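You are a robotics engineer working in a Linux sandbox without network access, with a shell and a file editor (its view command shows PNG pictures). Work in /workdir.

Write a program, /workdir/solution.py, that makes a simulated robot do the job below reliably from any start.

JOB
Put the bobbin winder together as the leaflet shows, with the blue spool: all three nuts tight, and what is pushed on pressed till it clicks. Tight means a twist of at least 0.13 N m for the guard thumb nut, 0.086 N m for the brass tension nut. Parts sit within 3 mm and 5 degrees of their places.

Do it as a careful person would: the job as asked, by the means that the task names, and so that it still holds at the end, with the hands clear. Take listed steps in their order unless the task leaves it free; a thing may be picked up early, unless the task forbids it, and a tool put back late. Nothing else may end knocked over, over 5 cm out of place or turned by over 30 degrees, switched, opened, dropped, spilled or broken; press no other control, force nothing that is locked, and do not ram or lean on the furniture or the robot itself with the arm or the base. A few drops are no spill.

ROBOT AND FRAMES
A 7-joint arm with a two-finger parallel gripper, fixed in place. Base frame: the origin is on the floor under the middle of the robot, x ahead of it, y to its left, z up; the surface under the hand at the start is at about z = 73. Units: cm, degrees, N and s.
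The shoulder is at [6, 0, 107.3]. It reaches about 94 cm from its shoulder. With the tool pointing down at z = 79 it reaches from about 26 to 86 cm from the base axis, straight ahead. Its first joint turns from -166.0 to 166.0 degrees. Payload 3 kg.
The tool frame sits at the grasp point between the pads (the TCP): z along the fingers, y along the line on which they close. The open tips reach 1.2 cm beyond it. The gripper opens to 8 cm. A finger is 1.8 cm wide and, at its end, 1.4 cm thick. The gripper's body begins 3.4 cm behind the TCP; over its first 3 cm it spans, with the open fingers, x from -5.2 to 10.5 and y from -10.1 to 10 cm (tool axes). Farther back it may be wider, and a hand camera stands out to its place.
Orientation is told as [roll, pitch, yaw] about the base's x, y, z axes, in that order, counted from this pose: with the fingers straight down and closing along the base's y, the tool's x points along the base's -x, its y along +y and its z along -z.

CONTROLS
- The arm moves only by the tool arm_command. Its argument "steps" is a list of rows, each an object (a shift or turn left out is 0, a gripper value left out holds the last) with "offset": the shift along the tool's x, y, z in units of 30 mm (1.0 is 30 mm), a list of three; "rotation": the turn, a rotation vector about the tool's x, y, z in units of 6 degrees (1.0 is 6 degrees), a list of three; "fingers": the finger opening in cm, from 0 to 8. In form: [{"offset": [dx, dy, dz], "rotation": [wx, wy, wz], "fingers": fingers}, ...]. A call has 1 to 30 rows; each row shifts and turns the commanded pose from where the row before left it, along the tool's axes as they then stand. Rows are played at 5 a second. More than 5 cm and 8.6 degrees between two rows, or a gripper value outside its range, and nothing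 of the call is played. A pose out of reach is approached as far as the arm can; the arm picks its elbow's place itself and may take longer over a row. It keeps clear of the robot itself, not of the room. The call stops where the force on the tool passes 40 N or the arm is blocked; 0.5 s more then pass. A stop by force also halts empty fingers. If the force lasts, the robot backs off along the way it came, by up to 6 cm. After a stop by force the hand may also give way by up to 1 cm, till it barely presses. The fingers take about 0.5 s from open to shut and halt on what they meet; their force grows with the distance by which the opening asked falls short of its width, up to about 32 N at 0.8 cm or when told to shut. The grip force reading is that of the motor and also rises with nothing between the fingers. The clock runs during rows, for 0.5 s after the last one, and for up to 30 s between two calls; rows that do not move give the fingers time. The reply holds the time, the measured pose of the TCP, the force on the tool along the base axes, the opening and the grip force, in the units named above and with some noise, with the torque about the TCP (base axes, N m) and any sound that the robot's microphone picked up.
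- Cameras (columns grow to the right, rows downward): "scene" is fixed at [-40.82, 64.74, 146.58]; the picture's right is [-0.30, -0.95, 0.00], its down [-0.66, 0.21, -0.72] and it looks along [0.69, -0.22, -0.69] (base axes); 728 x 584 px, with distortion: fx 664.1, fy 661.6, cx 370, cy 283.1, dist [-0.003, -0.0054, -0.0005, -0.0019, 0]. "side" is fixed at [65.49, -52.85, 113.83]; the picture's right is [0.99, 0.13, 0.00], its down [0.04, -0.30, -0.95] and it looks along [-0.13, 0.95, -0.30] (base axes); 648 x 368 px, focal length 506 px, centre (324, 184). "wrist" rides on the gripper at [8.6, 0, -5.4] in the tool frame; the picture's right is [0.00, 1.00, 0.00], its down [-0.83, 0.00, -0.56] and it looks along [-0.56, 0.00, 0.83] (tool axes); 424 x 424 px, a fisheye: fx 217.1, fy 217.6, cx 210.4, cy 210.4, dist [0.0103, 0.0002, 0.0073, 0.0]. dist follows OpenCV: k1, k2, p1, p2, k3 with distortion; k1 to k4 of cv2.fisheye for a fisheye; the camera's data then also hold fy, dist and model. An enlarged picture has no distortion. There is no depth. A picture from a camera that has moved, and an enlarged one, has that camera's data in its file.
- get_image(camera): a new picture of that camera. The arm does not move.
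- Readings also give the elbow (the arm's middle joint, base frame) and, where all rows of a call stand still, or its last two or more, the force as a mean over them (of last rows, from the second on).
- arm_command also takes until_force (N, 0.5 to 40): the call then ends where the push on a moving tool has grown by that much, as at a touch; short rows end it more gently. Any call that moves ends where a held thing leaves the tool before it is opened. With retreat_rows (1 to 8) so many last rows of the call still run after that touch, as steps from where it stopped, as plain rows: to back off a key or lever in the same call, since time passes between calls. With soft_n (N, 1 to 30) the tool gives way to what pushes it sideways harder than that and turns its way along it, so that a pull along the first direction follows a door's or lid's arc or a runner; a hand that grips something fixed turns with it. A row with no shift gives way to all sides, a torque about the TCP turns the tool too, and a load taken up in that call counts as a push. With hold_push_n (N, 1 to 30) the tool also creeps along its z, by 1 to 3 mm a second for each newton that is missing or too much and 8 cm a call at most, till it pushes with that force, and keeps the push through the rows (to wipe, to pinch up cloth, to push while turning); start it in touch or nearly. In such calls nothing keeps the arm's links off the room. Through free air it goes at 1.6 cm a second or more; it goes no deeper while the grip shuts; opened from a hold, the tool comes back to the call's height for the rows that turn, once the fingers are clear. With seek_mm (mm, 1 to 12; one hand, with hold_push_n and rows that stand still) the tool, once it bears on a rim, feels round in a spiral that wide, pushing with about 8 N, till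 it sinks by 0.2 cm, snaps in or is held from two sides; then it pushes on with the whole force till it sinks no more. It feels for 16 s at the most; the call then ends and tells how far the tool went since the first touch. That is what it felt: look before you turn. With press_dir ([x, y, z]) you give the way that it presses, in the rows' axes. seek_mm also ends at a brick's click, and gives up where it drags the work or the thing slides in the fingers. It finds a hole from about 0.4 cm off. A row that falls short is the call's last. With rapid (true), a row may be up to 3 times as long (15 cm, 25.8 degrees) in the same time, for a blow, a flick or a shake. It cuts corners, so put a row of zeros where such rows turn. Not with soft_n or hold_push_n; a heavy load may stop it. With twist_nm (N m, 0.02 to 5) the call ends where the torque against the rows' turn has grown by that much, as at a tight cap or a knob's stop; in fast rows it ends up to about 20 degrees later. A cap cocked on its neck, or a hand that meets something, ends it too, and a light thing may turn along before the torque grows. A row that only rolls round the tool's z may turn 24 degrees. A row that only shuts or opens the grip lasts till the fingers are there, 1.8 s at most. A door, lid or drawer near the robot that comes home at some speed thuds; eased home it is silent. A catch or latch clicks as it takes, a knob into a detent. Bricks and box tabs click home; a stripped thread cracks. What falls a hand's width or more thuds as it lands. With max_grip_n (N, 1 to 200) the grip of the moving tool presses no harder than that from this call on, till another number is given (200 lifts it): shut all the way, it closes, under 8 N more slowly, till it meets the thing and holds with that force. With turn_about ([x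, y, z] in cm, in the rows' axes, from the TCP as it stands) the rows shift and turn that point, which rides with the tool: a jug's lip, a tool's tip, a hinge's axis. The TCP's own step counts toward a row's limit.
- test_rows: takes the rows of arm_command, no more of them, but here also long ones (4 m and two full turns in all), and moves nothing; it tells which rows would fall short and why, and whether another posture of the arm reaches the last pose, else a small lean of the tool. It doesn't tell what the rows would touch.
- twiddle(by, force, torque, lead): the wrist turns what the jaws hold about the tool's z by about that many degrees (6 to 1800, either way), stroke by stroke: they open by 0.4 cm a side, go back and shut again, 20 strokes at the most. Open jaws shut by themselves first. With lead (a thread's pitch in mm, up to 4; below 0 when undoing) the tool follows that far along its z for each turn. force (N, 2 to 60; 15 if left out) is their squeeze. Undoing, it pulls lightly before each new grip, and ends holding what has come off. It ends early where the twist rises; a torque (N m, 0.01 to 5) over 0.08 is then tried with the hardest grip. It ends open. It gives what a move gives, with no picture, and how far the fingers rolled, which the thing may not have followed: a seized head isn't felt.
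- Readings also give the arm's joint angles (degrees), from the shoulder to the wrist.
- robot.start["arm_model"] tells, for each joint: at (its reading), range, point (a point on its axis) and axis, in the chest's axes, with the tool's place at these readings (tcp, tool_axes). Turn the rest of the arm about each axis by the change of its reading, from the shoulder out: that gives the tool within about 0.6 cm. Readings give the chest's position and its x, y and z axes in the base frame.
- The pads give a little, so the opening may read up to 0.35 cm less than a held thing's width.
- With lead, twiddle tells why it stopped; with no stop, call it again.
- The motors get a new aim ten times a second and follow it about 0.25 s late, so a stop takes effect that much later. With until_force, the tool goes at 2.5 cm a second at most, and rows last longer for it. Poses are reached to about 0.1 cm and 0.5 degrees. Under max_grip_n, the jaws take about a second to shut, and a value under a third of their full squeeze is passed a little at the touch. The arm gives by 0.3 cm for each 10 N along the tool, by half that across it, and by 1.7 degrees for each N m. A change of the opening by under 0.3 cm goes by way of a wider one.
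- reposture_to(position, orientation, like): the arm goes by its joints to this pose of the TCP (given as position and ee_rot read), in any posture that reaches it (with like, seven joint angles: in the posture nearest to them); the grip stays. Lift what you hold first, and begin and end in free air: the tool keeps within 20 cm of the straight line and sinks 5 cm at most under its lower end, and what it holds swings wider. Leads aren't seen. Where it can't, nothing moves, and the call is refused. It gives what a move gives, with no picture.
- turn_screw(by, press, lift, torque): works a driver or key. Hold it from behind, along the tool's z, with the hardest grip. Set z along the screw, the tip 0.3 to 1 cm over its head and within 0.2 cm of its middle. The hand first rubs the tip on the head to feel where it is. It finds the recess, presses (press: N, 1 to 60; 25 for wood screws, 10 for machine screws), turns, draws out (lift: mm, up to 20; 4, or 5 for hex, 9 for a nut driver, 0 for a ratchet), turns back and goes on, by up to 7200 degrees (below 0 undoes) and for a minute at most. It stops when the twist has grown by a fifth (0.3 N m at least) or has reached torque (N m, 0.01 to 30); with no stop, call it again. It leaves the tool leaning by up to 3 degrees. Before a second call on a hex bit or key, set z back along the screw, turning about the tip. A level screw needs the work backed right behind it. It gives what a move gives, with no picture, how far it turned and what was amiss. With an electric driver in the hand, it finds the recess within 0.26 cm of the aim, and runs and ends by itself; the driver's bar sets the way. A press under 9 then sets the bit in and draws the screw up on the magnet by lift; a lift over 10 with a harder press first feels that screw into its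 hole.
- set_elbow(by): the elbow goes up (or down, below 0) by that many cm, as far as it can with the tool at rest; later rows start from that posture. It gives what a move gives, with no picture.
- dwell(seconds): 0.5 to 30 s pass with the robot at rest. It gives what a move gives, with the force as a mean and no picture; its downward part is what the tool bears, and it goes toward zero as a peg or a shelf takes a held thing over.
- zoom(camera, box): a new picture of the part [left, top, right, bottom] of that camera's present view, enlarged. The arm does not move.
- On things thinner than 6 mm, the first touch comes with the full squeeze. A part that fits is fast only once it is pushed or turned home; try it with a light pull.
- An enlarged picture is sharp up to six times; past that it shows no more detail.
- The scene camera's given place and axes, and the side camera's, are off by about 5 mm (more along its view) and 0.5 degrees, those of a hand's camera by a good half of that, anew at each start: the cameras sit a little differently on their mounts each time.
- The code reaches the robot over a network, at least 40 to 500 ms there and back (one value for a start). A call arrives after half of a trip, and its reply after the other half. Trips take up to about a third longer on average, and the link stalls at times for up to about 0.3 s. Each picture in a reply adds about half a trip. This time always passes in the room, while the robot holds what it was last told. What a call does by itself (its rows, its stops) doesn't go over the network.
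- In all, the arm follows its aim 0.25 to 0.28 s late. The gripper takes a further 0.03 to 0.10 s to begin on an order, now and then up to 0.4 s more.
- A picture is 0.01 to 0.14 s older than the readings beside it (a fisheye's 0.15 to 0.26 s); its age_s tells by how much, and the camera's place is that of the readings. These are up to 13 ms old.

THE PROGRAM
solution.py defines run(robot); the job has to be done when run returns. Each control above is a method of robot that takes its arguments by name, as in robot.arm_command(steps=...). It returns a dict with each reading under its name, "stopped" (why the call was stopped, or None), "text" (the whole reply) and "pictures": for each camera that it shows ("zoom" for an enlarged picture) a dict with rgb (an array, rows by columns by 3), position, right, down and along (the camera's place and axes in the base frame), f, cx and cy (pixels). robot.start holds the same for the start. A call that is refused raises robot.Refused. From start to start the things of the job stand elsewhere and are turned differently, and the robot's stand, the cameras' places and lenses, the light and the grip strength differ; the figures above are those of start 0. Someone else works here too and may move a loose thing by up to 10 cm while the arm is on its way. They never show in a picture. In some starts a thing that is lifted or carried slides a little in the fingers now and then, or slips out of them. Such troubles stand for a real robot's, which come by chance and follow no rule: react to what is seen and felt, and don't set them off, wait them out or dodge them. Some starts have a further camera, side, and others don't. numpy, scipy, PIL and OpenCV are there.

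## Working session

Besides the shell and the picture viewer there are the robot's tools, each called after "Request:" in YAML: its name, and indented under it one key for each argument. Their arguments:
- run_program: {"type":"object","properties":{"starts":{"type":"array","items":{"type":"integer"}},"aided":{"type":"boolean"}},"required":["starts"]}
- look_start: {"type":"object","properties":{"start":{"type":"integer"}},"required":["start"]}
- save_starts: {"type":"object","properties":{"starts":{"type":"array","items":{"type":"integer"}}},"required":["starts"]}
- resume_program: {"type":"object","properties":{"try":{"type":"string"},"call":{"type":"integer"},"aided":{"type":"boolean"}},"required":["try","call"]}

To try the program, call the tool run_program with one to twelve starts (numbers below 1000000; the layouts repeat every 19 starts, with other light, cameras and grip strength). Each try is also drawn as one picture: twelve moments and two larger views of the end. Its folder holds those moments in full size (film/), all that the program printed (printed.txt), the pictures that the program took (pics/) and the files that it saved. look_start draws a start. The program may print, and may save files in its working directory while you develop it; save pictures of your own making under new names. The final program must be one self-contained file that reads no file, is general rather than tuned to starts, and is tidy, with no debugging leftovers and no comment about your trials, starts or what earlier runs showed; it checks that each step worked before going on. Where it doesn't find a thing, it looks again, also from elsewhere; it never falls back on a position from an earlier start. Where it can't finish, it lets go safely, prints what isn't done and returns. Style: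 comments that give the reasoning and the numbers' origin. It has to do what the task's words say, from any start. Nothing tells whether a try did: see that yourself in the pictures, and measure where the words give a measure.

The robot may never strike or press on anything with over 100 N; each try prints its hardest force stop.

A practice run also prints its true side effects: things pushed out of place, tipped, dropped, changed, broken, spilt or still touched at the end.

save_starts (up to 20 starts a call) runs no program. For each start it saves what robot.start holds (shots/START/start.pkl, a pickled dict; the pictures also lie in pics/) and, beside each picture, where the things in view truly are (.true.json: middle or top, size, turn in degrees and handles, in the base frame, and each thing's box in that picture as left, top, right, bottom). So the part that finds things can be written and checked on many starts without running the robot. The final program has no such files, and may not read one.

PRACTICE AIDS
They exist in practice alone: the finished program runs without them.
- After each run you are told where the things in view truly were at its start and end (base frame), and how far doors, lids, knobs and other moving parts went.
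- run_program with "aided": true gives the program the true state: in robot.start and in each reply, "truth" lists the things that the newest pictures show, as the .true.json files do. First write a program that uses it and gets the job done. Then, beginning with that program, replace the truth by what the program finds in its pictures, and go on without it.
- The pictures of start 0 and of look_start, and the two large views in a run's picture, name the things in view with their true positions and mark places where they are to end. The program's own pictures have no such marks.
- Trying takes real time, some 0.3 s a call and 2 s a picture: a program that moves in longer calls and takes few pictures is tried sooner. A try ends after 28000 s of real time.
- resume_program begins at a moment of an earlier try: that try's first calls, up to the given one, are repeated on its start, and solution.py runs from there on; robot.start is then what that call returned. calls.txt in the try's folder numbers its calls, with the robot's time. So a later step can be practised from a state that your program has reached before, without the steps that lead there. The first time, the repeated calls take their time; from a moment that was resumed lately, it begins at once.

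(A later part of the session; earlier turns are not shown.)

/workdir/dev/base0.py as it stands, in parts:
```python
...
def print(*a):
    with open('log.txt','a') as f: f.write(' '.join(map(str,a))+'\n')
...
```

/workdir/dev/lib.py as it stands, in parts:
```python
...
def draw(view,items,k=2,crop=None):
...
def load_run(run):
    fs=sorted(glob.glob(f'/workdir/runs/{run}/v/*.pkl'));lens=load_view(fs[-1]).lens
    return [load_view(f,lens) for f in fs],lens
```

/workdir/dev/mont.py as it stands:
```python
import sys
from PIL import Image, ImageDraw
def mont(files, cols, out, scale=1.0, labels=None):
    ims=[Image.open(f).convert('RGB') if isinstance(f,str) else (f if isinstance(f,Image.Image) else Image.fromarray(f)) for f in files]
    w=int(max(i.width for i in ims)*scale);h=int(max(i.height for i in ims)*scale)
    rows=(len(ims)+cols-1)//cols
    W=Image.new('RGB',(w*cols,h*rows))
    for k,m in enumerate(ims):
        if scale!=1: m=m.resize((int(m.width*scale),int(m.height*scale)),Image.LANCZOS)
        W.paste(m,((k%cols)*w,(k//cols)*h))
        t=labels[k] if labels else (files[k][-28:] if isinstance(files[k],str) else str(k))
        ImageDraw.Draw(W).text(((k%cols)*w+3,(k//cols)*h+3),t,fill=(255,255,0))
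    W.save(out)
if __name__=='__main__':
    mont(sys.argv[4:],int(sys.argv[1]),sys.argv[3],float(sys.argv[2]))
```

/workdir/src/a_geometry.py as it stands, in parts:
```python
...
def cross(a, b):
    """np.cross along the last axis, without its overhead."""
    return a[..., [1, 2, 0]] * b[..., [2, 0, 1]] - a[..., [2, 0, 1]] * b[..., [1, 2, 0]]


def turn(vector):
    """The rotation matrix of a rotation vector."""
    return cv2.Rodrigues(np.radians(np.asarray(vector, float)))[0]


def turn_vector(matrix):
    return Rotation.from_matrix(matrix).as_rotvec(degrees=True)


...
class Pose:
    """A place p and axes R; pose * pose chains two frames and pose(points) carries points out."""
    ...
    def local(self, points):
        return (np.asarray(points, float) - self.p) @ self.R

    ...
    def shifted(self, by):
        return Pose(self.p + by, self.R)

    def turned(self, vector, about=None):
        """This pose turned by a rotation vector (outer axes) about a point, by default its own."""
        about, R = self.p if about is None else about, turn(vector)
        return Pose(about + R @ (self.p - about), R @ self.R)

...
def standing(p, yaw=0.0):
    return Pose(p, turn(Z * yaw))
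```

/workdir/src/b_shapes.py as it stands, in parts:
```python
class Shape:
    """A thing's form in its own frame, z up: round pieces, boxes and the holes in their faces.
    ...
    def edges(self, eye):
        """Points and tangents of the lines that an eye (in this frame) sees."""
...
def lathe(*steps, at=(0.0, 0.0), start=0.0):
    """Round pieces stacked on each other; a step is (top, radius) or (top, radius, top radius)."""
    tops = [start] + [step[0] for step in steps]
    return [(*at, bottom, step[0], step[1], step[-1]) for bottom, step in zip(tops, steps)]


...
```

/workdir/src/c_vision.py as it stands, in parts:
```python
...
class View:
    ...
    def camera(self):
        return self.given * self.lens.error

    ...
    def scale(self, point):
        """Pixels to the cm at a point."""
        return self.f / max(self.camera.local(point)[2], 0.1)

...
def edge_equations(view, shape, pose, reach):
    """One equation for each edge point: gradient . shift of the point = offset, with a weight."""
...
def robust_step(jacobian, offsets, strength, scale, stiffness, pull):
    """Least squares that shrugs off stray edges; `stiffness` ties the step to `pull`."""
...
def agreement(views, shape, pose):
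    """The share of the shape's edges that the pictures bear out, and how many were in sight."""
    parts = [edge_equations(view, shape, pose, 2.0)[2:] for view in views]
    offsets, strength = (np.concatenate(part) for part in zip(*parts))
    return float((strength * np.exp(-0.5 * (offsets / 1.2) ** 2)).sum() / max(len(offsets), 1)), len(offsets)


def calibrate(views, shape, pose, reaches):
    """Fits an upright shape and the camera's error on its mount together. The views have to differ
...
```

Request:
run_program:
  starts: [12,31]
  aided: true

```text
start 12: the program ran to its end; ended at 272 s after 160 calls; force stops 0; side effects: none; picture: runs/008_start12/film.png
truly, at the start (base frame, cm): bobbin winder body middle [38.1, 40.2, 77.1], turned 158.0 degrees; drive wheel middle [71.0, 3.3, 74.9], turned -47.0 degrees; wheel guard middle [46.3, 11.1, 74.7], turned -14.0 degrees; tension disc middle [14.4, 46.2, 74.8], turned -45.0 degrees; tension disc middle [10.1, 50.4, 74.8], turned -45.0 degrees; tension spring middle [0.3, 54.9, 74.5], turned -50.0 degrees; felt pad middle [14.0, 60.0, 74.8], turned -45.0 degrees; tall blue spool middle [-7.3, 64.2, 75.6], turned -163.0 degrees; motor pulley middle [66.9, -1.4, 73.6], turned -14.0 degrees; guard thumb nut middle [83.0, 12.6, 73.6], turned -87.0 degrees; guard thumb nut middle [53.3, 24.5, 74.4], turned 99.0 degrees; empty bobbin middle [66.5, 10.5, 74.3], turned -99.0 degrees; speed knob middle [70.4, 21.6, 74.7], turned 18.0 degrees; thread guide post middle [65.2, 17.1, 74.4], turned -179.0 degrees; brass tension nut middle [0.6, 62.6, 74.4], turned 5.0 degrees; spool pin middle [20.4, 53.6, 78.6], turned -45.0 degrees
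truly, at the end (base frame, cm): bobbin winder body middle [38.1, 40.2, 77.1], turned 158.0 degrees; drive wheel middle [71.0, 3.3, 74.9], turned -47.0 degrees; wheel guard middle [46.3, 11.1, 74.7], turned -14.0 degrees; tension disc middle [14.4, 46.2, 74.8], turned -45.0 degrees; tension disc middle [10.1, 50.4, 74.8], turned -45.0 degrees; tension spring middle [0.3, 54.9, 74.5], turned -50.0 degrees; felt pad middle [14.0, 60.0, 74.8], turned -45.0 degrees; tall blue spool middle [-7.3, 64.2, 75.6], turned -163.0 degrees; motor pulley middle [66.9, -1.4, 73.6], turned -14.0 degrees; guard thumb nut middle [83.0, 12.6, 73.6], turned -87.0 degrees; guard thumb nut middle [53.3, 24.5, 74.4], turned 99.0 degrees; empty bobbin middle [66.5, 10.5, 74.3], turned -99.0 degrees; speed knob middle [70.4, 21.6, 74.7], turned 18.0 degrees; thread guide post middle [65.2, 17.1, 74.4], turned -179.0 degrees; brass tension nut middle [0.6, 62.6, 74.4], turned 5.0 degrees; spool pin middle [20.4, 53.6, 78.6], turned -45.0 degrees

start 31: the program ran to its end; ended at 243 s after 160 calls; force stops 0; side effects: none; picture: runs/008_start31/film.png
truly, at the start (base frame, cm): bobbin winder body middle [38.1, 40.2, 77.1], turned 158.0 degrees; drive wheel middle [71.0, 3.3, 74.9], turned -47.0 degrees; wheel guard middle [46.3, 11.1, 74.7], turned -14.0 degrees; tension disc middle [14.4, 46.2, 74.8], turned -45.0 degrees; tension disc middle [10.1, 50.4, 74.8], turned -45.0 degrees; tension spring middle [0.3, 54.9, 74.5], turned -50.0 degrees; felt pad middle [14.0, 60.0, 74.8], turned -45.0 degrees; tall blue spool middle [-7.3, 64.2, 75.6], turned -163.0 degrees; motor pulley middle [66.9, -1.4, 73.6], turned -14.0 degrees; guard thumb nut middle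 [83.0, 12.6, 73.6], turned -87.0 degrees; guard thumb nut middle [53.3, 24.5, 74.4], turned 99.0 degrees; empty bobbin middle [66.5, 10.5, 74.3], turned -99.0 degrees; speed knob middle [70.4, 21.6, 74.7], turned 18.0 degrees; thread guide post middle [65.2, 17.1, 74.4], turned -179.0 degrees; brass tension nut middle [0.6, 62.6, 74.4], turned 4.0 degrees; spool pin middle [20.4, 53.6, 78.6], turned -45.0 degrees
truly, at the end (base frame, cm): bobbin winder body middle [38.1, 40.2, 77.1], turned 158.0 degrees; drive wheel middle [71.0, 3.3, 74.9], turned -47.0 degrees; wheel guard middle [46.3, 11.1, 74.7], turned -14.0 degrees; tension disc middle [14.4, 46.2, 74.8], turned -45.0 degrees; tension disc middle [10.1, 50.4, 74.8], turned -45.0 degrees; tension spring middle [0.3, 54.9, 74.5], turned -50.0 degrees; felt pad middle [14.0, 60.0, 74.8], turned -45.0 degrees; tall blue spool middle [-7.3, 64.2, 75.6], turned -163.0 degrees; motor pulley middle [66.9, -1.4, 73.6], turned -14.0 degrees; guard thumb nut middle [83.0, 12.6, 73.6], turned -87.0 degrees; guard thumb nut middle [53.3, 24.5, 74.4], turned 99.0 degrees; empty bobbin middle [66.5, 10.5, 74.3], turned -99.0 degrees; speed knob middle [70.4, 21.6, 74.7], turned 18.0 degrees; thread guide post middle [65.2, 17.1, 74.4], turned -179.0 degrees; brass tension nut middle [0.6, 62.6, 74.4], turned 4.0 degrees; spool pin middle [20.4, 53.6, 78.6], turned -45.0 degrees
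```

```bash
cd /workdir; grep mv runs/008_start12/log.txt | head -12 | cut -c1-200; cat runs/008*/printed.txt; ls runs/008_start12/v | wc -l; df -h . | tail -1
```

```text
   #1 t=4 mv {'steps': 15}  [37.53, 39.07, 99.94] [0.1, -0.1, 51.4] F [0.3, -1.3, 0.2] gap 8.02 0.0 ['mean force: [0.12, -0.05, -0.41]']
   #7 t=9 mv {'steps': 13}  [30.66, 31.0, 88.83] [-0.2, -24.8, 51.5] F [-0.7, -0.7, -0.2] gap 8.02 0.1 ['mean force: [0.11, -0.05, -0.07]']
   #13 t=15 mv {'steps': 14}  [38.68, 41.41, 92.25] [0.0, 24.9, 51.3] F [-0.1, 0.7, -0.1] gap 8.02 0.1 ['mean force: [0.14, -0.38, 0.3]']
   #19 t=22 mv {'steps': 19}  [36.19, 41.71, 88.18] [0.0, 0.0, -38.4] F [0.0, 0.1, 0.4] gap 8.02 0.0 ['mean force: [0.13, -0.02, -0.12]']
   #28 t=28 mv {'steps': 13}  [42.5, 40.74, 89.67] [0.2, 9.9, 6.4] F [0.2, -1.0, -0.3] gap 8.02 0.1 ['mean force: [-0.16, -0.05, 0.01]']
   #37 t=36 mv {'steps': 21}  [39.88, 36.14, 87.38] [0.3, -10.0, 111.2] F [-1.2, 0.5, 0.3] gap 8.02 0.0 ['mean force: [0.49, 0.06, -0.31]']
   #46 t=44 mv {'steps': 15}  [40.42, 39.7, 88.0] [0.2, 0.2, 171.2] F [0.6, 0.0, 0.6] gap 8.02 0.1 ['mean force: [0.08, -0.11, 0.01]']
   #55 t=51 mv {'steps': 15}  [36.4, 38.14, 89.52] [-0.2, 9.9, -128.4] F [0.3, 0.1, 0.5] gap 8.02 0.0 ['mean force: [-0.29, -0.04, -0.1]']
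   #64 t=61 mv {'steps': 30}  [65.99, 0.4, 89.89] [1.1, 8.9, 6.5] F [-1.4, 0.5, 0.5] gap 8.02 0.1 
   #65 t=63 mv {'steps': 8}  [66.57, -1.57, 84.82] [0.2, 9.7, -1.2] F [0.7, 0.2, -0.3] gap 8.02 0.1 ['mean force: [0.08, -0.21, 0.07]']
   #67 t=67 mv {'steps': 14}  [55.39, -1.06, 85.14] [-0.2, -25.0, -1.2] F [-0.4, -0.9, 0.0] gap 8.02 0.1 ['mean force: [0.09, 0.07, -0.01]']
   #69 t=72 mv {'steps': 19}  [65.57, -5.43, 83.93] [0.2, -10.1, 68.7] F [0.3, 0.3, 0.0] gap 8.02 0.0 ['mean force: [0.26, 0.0, -0.21]']
103
/dev/vda        252G  1.7G   80G   3% /
```

```bash
cd /workdir; cat > dev/pfit.py <<'E'
exec(open('/workdir/dev/lib.py').read())
from scipy.spatial import cKDTree
def pfit(groups,build,par,reaches,free=(1,1,1,1e-3,1e-3,20),lens_free=False,fixed=(),sd=.15,ffree=False):
    """groups: list of [views,pose]; shared shape parameters."""
    keys=[k for k in par if k not in fixed];par0=dict(par);par=dict(par);n=len(keys);G=len(groups)
    for reach in reaches:
        sh=build(par);alt=[build(dict(par,**{k:par[k]+.002})) for k in keys];rows=[]
        for gi,(views,pose) in enumerate(groups):
            for v in views:
                w=max(reach*v.scale(pose.p),2.5)
                P,g,o,s=edge_equations(v,sh,pose,w)
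                if not len(P): continue
                J=np.zeros((len(P),n+13*G));eye=pose.local(v.camera.p);L=pose.local(P)
                for j,a in enumerate(alt):
                    Q=a.edges(eye)[0];d,i=cKDTree(Q).query(L);D=(Q[i]-L)/.002;D[d>.02]=0
                    J[:,j]=((D@pose.R.T)*g).sum(1)
                c=v.camera;b=n+13*gi
                q=c.local(P)
                J[:,b:b+13]=np.hstack([g,np.radians(cross(P-pose.p,g)),-g@c.R,-np.radians(cross(P-c.p,g))@c.R,((g@c.R)[:,:2]*q[:,:2]).sum(1,keepdims=True)])
                rows.append((J*2.5/w,o*2.5/w,s))
        st=np.array([sd]*n+([*free]+([.3]*3+[.4]*3 if lens_free else [1e-6]*6)+[.01 if ffree else 1e-8])*G)**-2.
        pull=np.zeros(n+13*G);pull[:n]=[par0[k]-par[k] for k in keys]
        x=robust_step(*(np.concatenate(p) for p in zip(*rows)),.8,st,pull)
        for j,k in enumerate(keys): par[k]+=x[j]
        for gi,gp in enumerate(groups):
            y=x[n+13*gi:n+13*gi+13];gp[1]=gp[1].turned(y[3:6]).shifted(y[:3])
            if lens_free: l=gp[0][0].lens;l.error=l.error*Pose(y[6:9],turn(y[9:12]))
            if ffree:
                for v in gp[0]: v.f*=1+y[12]
    return par
def show(par): return ' '.join('%s=%.3f'%kv for kv in par.items())
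E
cat > /tmp/g.py <<'E'
exec(open('/workdir/dev/pfit.py').read())
par=dict(x0=-8.55,y0=3.0,x1=0.,y1=3.,x2=10.35,y2=3.,x3=2.55,y3=3.,x4=6.2,y4=3.,x5=-6.05,y5=-4.3,x6=.5,y6=-4.55,x7=7.6,y7=-4.25,
 h0=1.35,r0=.9,o0=.43,h6=1.4,r6=.9,o6=.43,hs=3.,rs=.3,ts=.22,hp=1.4,fp=.5,fh=.15,rp=.29,tp=.12,hw=1.75,fw=.6,hk=1.4,fk=.6,ht=4.1,bt=.8,rt=.9)
def build(p):
    A=lambda i:(p['x%d'%i],p['y%d'%i])
    stud=lambda h:[(h-.1,p['rs']),(h,p['rs'],p['ts'])]
    pin=lambda h,f:[(p['fh'],f),(h-.25,p['rp']),(h,p['rp'],p['tp'])]
    return Shape(lathe((p['h0'],p['r0']),at=A(0))+lathe(*stud(p['hs']),at=A(1))+lathe(*stud(p['hs']),at=A(2))+lathe(*pin(p['hp'],p['fp']),at=A(3))+lathe(*pin(p['hw'],p['fw']),at=A(4))
      +lathe((p['bt'],p['rt']),*stud(p['ht']),at=A(5))+lathe((p['h6'],p['r6']),at=A(6))+lathe(*pin(p['hk'],p['fk']),at=A(7)),holes=[(*A(0),p['h0'],p['o0'],1),(*A(6),p['h6'],p['o6'],1)],spacing=.12)
groups=[];L=[]
for run in ('008_start12','008_start31'):
    V,lens=load_run(run);L.append(lens);vs=[v for v in V if v.tag[:4]=='body']
    pose=calibrate(vs,build(par),standing([38.1,40.2,77],158),[.5,.5,.4,.3,.3,.2,.2,.1,.1])
    groups.append([vs,pose])
par=pfit(groups,build,par,[.12,.1,.08,.06,.04,.03,.03],lens_free=True,fixed=('x1','y1','y2'))
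print(show(par))
for (vs,pose),l in zip(groups,L):
    print(pose.p,pose.yaw,l.error.p,turn_vector(l.error.R),agreement(vs,build(par),pose))
    res=[]
    for v in vs:
        P,g,o,s=edge_equations(v,build(par),pose,5);c=v.camera
        res.append(robust_step(g@c.R[:,:2],o,s,1.5,np.ones(2)*1e-3,np.zeros(2)))
    print('per view shifts mm rms',np.sqrt(np.mean(np.square(res),0))*10, np.abs(res).max()*10)
pickle.dump([(l.error.p,l.error.R) for l in L],open('/tmp/lens.pkl','wb'))
vs,pose=groups[0]
mont([draw(v,[(build(par),pose)],k=2,crop=(v.d['point'],2.4,440)) for v in vs[15:23]+vs[31:39]],4,'/tmp/a.png')
f0=[g[0][0].f for g in groups]
p2=pfit(groups,build,par,[.04,.03,.03],lens_free=True,fixed=('x1','y1','y2'),ffree=True);print(show(p2),[g[0][0].f/f for g,f in zip(groups,f0)],[g[1].p for g in groups])
E
time python3 /tmp/g.py
```

```text
x0=-8.488 y0=2.997 x1=0.000 y1=3.000 x2=10.191 y2=3.000 x3=2.499 y3=3.006 x4=6.069 y4=3.007 x5=-5.988 y5=-4.195 x6=0.501 y6=-4.494 x7=7.499 y7=-4.198 h0=1.320 r0=0.895 o0=0.445 h6=1.316 r6=0.895 o6=0.445 hs=3.009 rs=0.294 ts=0.197 hp=1.325 fp=0.464 fh=0.206 rp=0.298 tp=0.108 hw=1.767 fw=0.569 hk=1.334 fk=0.590 ht=4.013 bt=0.771 rt=0.892
[38.045 40.211 77.287] 158.08797417651198 [-0.259  0.029  0.428] [ 0.125 -0.445  0.551] (0.6870558411372151, 7612)
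per view shifts mm rms [0.127 0.084] 0.3876274362696871
[38.087 40.228 77.221] 158.26251825869855 [ 0.113 -0.465  0.196] [-0.155 -0.052 -0.203] (0.7351465882917403, 7833)
per view shifts mm rms [0.063 0.084] 0.24468100099688073
x0=-8.489 y0=2.998 x1=0.000 y1=3.000 x2=10.190 y2=3.000 x3=2.499 y3=3.006 x4=6.068 y4=3.007 x5=-5.989 y5=-4.194 x6=0.501 y6=-4.493 x7=7.500 y7=-4.198 h0=1.317 r0=0.895 o0=0.445 h6=1.314 r6=0.895 o6=0.445 hs=3.005 rs=0.294 ts=0.197 hp=1.319 fp=0.463 fh=0.204 rp=0.298 tp=0.108 hw=1.765 fw=0.569 hk=1.332 fk=0.590 ht=4.013 bt=0.770 rt=0.893 [np.float64(0.9986022082754037), np.float64(0.9990283505765448)] [array([38.045, 40.211, 77.288]), array([38.087, 40.228, 77.224])]
real	0m45.838s
user	0m45.124s
sys	0m2.191s
```

View /tmp/a.png

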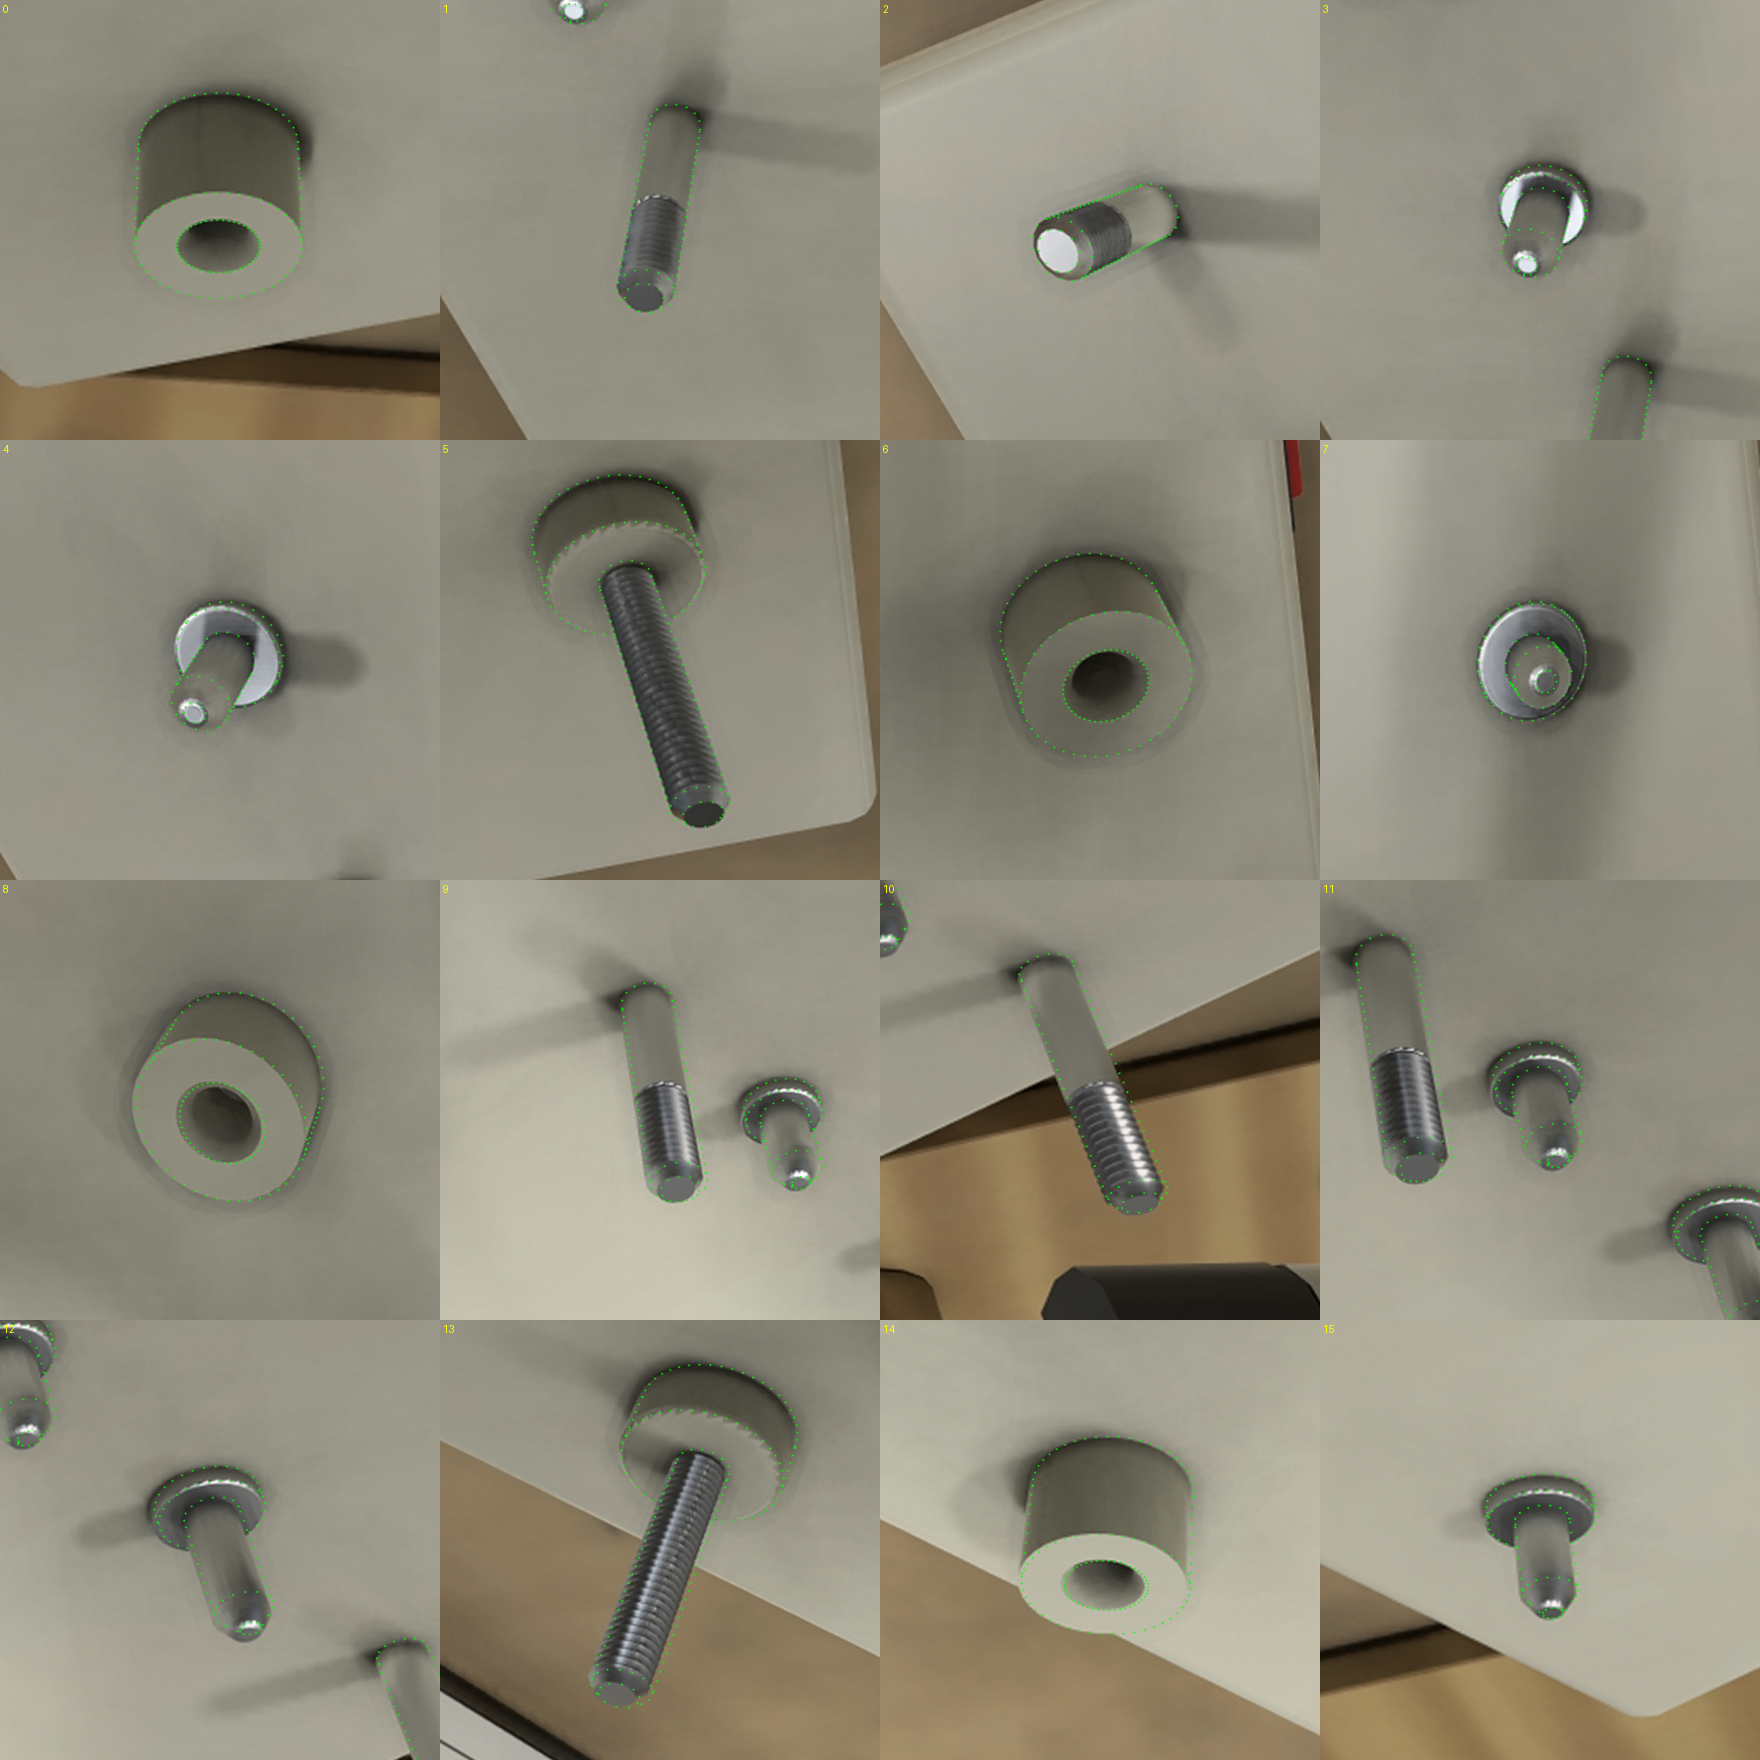

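```bash
cd /workdir && ls && wc -l src/*.py dev/*.py && cat src/a_geometry.py src/b_shapes.py
```

```text
__pycache__
dev
pics
runs
shots
solution.py
src
start0
  119 src/a_geometry.py
  131 src/b_shapes.py
  205 src/c_vision.py
  123 src/e_arm.py
   56 dev/base0.py
   37 dev/hooks.py
   29 dev/lib.py
   15 dev/mont.py
   31 dev/pfit.py
  746 total
import itertools

import cv2
import numpy as np
from scipy.spatial.transform import Rotation

cv2.setNumThreads(1)

# ----------------------------------------------------------------------------------------------
# Geometry. Lengths are in cm and angles in degrees throughout.
# ----------------------------------------------------------------------------------------------

X, Y, Z = np.eye(3)
SHOULDER = np.array([6.0, 0.0, 107.3])
TOOL_DOWN = np.diag([-1.0, 1.0, -1.0])      # the tool's axes at roll = pitch = yaw = 0


def norm(v):
    return float(np.linalg.norm(v))


def unit(v):
    return np.asarray(v, float) / max(norm(v), 1e-12)


def flat(v):
    return np.asarray(v, float) * (1, 1, 0)


def heading(angle):
    return np.array([np.cos(np.radians(angle)), np.sin(np.radians(angle)), 0.0])


def bearing(v):
    return float(np.degrees(np.arctan2(v[1], v[0])))


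def wrap(angle, middle=0.0, period=360.0):
    return (angle - middle + period / 2) % period - period / 2 + middle


def angle_between(a, b):
    return float(np.degrees(np.arccos(np.clip(unit(a) @ unit(b), -1, 1))))


def cross(a, b):
    """np.cross along the last axis, without its overhead."""
    return a[..., [1, 2, 0]] * b[..., [2, 0, 1]] - a[..., [2, 0, 1]] * b[..., [1, 2, 0]]


def turn(vector):
    """The rotation matrix of a rotation vector."""
    return cv2.Rodrigues(np.radians(np.asarray(vector, float)))[0]


def turn_vector(matrix):
    return Rotation.from_matrix(matrix).as_rotvec(degrees=True)


def swing(a, b):
    """The shortest rotation that takes direction a to direction b."""
    axis = cross(unit(a), unit(b))
    if norm(axis) < 1e-9:
        axis = cross(unit(a), X if abs(unit(a)[0]) < 0.9 else Y)
    return turn(unit(axis) * angle_between(a, b))


def azimuth(point):
    """The direction in which a point lies from the shoulder."""
    return bearing(point - SHOULDER)


def radius(point):
    return norm(flat(point - SHOULDER))


class Pose:
    """A place p and axes R; pose * pose chains two frames and pose(points) carries points out."""

    def __init__(self, p=(0, 0, 0), R=np.eye(3)):
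        self.p, self.R = np.array(p, float), np.array(R, float)

    def __call__(self, points):
        return np.asarray(points, float) @ self.R.T + self.p

    def __mul__(self, other):
        return Pose(self(other.p), self.R @ other.R)

    def local(self, points):
        return (np.asarray(points, float) - self.p) @ self.R

    def inverse(self):
        return Pose(-self.p @ self.R, self.R.T)

    def shifted(self, by):
        return Pose(self.p + by, self.R)

    def turned(self, vector, about=None):
        """This pose turned by a rotation vector (outer axes) about a point, by default its own."""
        about, R = self.p if about is None else about, turn(vector)
        return Pose(about + R @ (self.p - about), R @ self.R)

    @property
    def axis(self):
        return self.R[:, 2]

    @property
    def tilt(self):
        return angle_between(self.axis, Z)

    @property
    def yaw(self):
        return bearing(self.R[:, 0])


def standing(p, yaw=0.0):
    return Pose(p, turn(Z * yaw))


class Shape:
    """A thing's form in its own frame, z up: round pieces, boxes and the holes in their faces.

    pieces: (x, y, bottom, top, radius at the bottom, radius at the top)
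    boxes:  (x, y, bottom, top, half length, half width)
    holes:  (x, y, z, radius, +1 in an upper face or -1 in a lower one)
    wires:  (points, tangents) of further lines that show in a picture
    """

    def __init__(self, pieces=(), boxes=(), holes=(), wires=(), spacing=0.16):
        self.pieces = np.array(pieces, float).reshape(-1, 6)
        self.boxes = np.array(boxes, float).reshape(-1, 6)
        self.holes = np.array(holes, float).reshape(-1, 5)
        solids = np.vstack([self.pieces, self.boxes])
        self.bottom, self.top = solids[:, 2].min(), solids[:, 3].max()
        self.radius = max([np.hypot(x, y) + max(a, b) for x, y, _, _, a, b in self.pieces]
                          + [np.hypot(abs(x) + a, abs(y) + b) for x, y, _, _, a, b in self.boxes])
        self.middle = Z * (self.bottom + self.top) / 2
        self.size = float(np.hypot(self.radius, (self.top - self.bottom) / 2))

        rims = {(x, y, z, r) for x, y, z0, z1, r0, r1 in self.pieces for z, r in ((z0, r0), (z1, r1))}
        lines = [(*circle(*rim, spacing), 0) for rim in sorted(rims)]
        lines += [(*circle(x, y, z, r, spacing / 2), side) for x, y, z, r, side in self.holes]
        lines += [(*box_edges(*box, 3 * spacing), 0) for box in self.boxes]
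        lines += [(points, tangents, 0) for points, tangents in wires]
        self.points = np.vstack([line[0] for line in lines])
        self.tangents = np.vstack([line[1] for line in lines])
        self.sides = np.concatenate([np.full(len(line[0]), line[2]) for line in lines])

        # The flanks' outlines depend on the eye, so only their heights and radii are laid out here.
        flanks = []
        for x, y, z0, z1, r0, r1 in self.pieces:
            count = int((z1 - z0) / spacing)
            flanks += [(x, y, z0 + s * (z1 - z0), r0 + s * (r1 - r0), (r1 - r0) / (z1 - z0), side)
                       for s in (np.arange(count) + 0.5) / max(count, 1) for side in (-1, 1)]
        self.flanks = np.array(flanks).reshape(-1, 6)

    def edges(self, eye):
        """Points and tangents of the lines that an eye (in this frame) sees."""
        x, y, z, r, slope, side = self.flanks.T
        dx, dy = eye[0] - x, eye[1] - y
        grazing = (r + slope * (eye[2] - z)) / np.maximum(np.hypot(dx, dy), 1e-6)
        a = np.arctan2(dy, dx) + side * np.arccos(np.clip(grazing, -1, 1))
        outline = np.stack([x + r * np.cos(a), y + r * np.sin(a), z], 1)
        along = np.stack([slope * np.cos(a), slope * np.sin(a), np.ones_like(a)], 1)
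        keep = np.abs(grazing) < 1
        facing = self.sides * (eye[2] - self.points[:, 2]) >= 0
        points = np.vstack([self.points[facing], outline[keep]])
        tangents = np.vstack([self.tangents[facing], along[keep]])
        seen = ~self.hides(points, eye)
        return points[seen], tangents[seen]

    def hides(self, points, eye, grow=-0.012):
        """Which points this shape hides from the eye; shrunk a little, it spares its own surface."""
        ray = eye - points
        ray = np.where(np.abs(ray) < 1e-9, 1e-9, ray)
        hidden = np.zeros(len(points), bool)

        def slab(k, low, high):
            a, b = (low - points[:, k:k + 1]) / ray[:, k:k + 1], (high - points[:, k:k + 1]) / ray[:, k:k + 1]
            return np.minimum(a, b), np.maximum(a, b)

        if len(self.pieces):
            x, y, z0, z1, r0, r1 = self.pieces.T
            enter, leave = slab(2, z0 - grow / 4, z1 + grow / 4)
            enter, leave = np.maximum(enter, 0), np.minimum(leave, 1)
            dx, dy, u, v = points[:, :1] - x, points[:, 1:2] - y, ray[:, :1], ray[:, 1:2]
            t = np.clip(-(dx * u + dy * v) / (u * u + v * v), enter, leave)
            r = r0 + (r1 - r0) * np.clip((points[:, 2:] + t * ray[:, 2:] - z0) / (z1 - z0), 0, 1)
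            hidden |= ((enter < leave) & (np.hypot(dx + t * u, dy + t * v) < r + grow)).any(1)
        if len(self.boxes):
            x, y, z0, z1, a, b = self.boxes.T
            spans = [slab(0, x - a - grow, x + a + grow), slab(1, y - b - grow, y + b + grow),
                     slab(2, z0 - grow, z1 + grow)]
            enter = np.maximum(np.max([s[0] for s in spans], 0), 0)
            hidden |= (enter < np.minimum(np.min([s[1] for s in spans], 0), 1)).any(1)
        return hidden

    def distance(self, points):
        """How far points (in this frame) are outside the shape; below 0 inside it."""
        px, py, pz = (points[..., k, None] for k in range(3))
        nearest = np.full(points.shape[:-1], np.inf)
        if len(self.pieces):
            x, y, z0, z1, r0, r1 = self.pieces.T
            out = [np.hypot(px - x, py - y) - np.maximum(r0, r1), np.maximum(z0 - pz, pz - z1)]
            nearest = np.minimum(nearest, corner_distance(out).min(-1))
        if len(self.boxes):
            x, y, z0, z1, a, b = self.boxes.T
            out = [np.abs(px - x) - a, np.abs(py - y) - b, np.maximum(z0 - pz, pz - z1)]
            nearest = np.minimum(nearest, corner_distance(out).min(-1))
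        return nearest

    def lowest(self, pose):
        """The height of the shape's lowest point at a pose."""
        return float(pose(self.points)[:, 2].min())


def corner_distance(outside):
    """The distance from a solid, given how far a point is outside each of its square faces."""
    worst = np.maximum.reduce(outside)
    return np.where(worst > 0, np.sqrt(sum(np.maximum(d, 0) ** 2 for d in outside)), worst)


def circle(x, y, z, r, spacing):
    a = np.linspace(0, 2 * np.pi, max(10, int(2 * np.pi * r / spacing)), endpoint=False)
    return (np.stack([x + r * np.cos(a), y + r * np.sin(a), np.full_like(a, z)], 1),
            np.stack([-np.sin(a), np.cos(a), np.zeros_like(a)], 1))


def box_edges(x, y, z0, z1, a, b, spacing):
    middle, half = np.array([x, y, (z0 + z1) / 2]), np.array([a, b, (z1 - z0) / 2])
    points, tangents = [], []
    for k, s, t in itertools.product(range(3), (-1, 1), (-1, 1)):
        count = max(1, int(2 * half[k] / spacing))
        edge = np.tile(np.roll([0.0, s, t], k), (count, 1))
        edge[:, k] = (2 * np.arange(count) + 1) / count - 1
        points.append(middle + edge * half)
        tangents.append(np.tile(np.eye(3)[k], (count, 1)))
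    return np.vstack(points), np.vstack(tangents)


def lathe(*steps, at=(0.0, 0.0), start=0.0):
    """Round pieces stacked on each other; a step is (top, radius) or (top, radius, top radius)."""
    tops = [start] + [step[0] for step in steps]
    return [(*at, bottom, step[0], step[1], step[-1]) for bottom, step in zip(tops, steps)]


def bore(r, bottom, top):
    return [(0, 0, top, r, 1), (0, 0, bottom, r, -1)]
```

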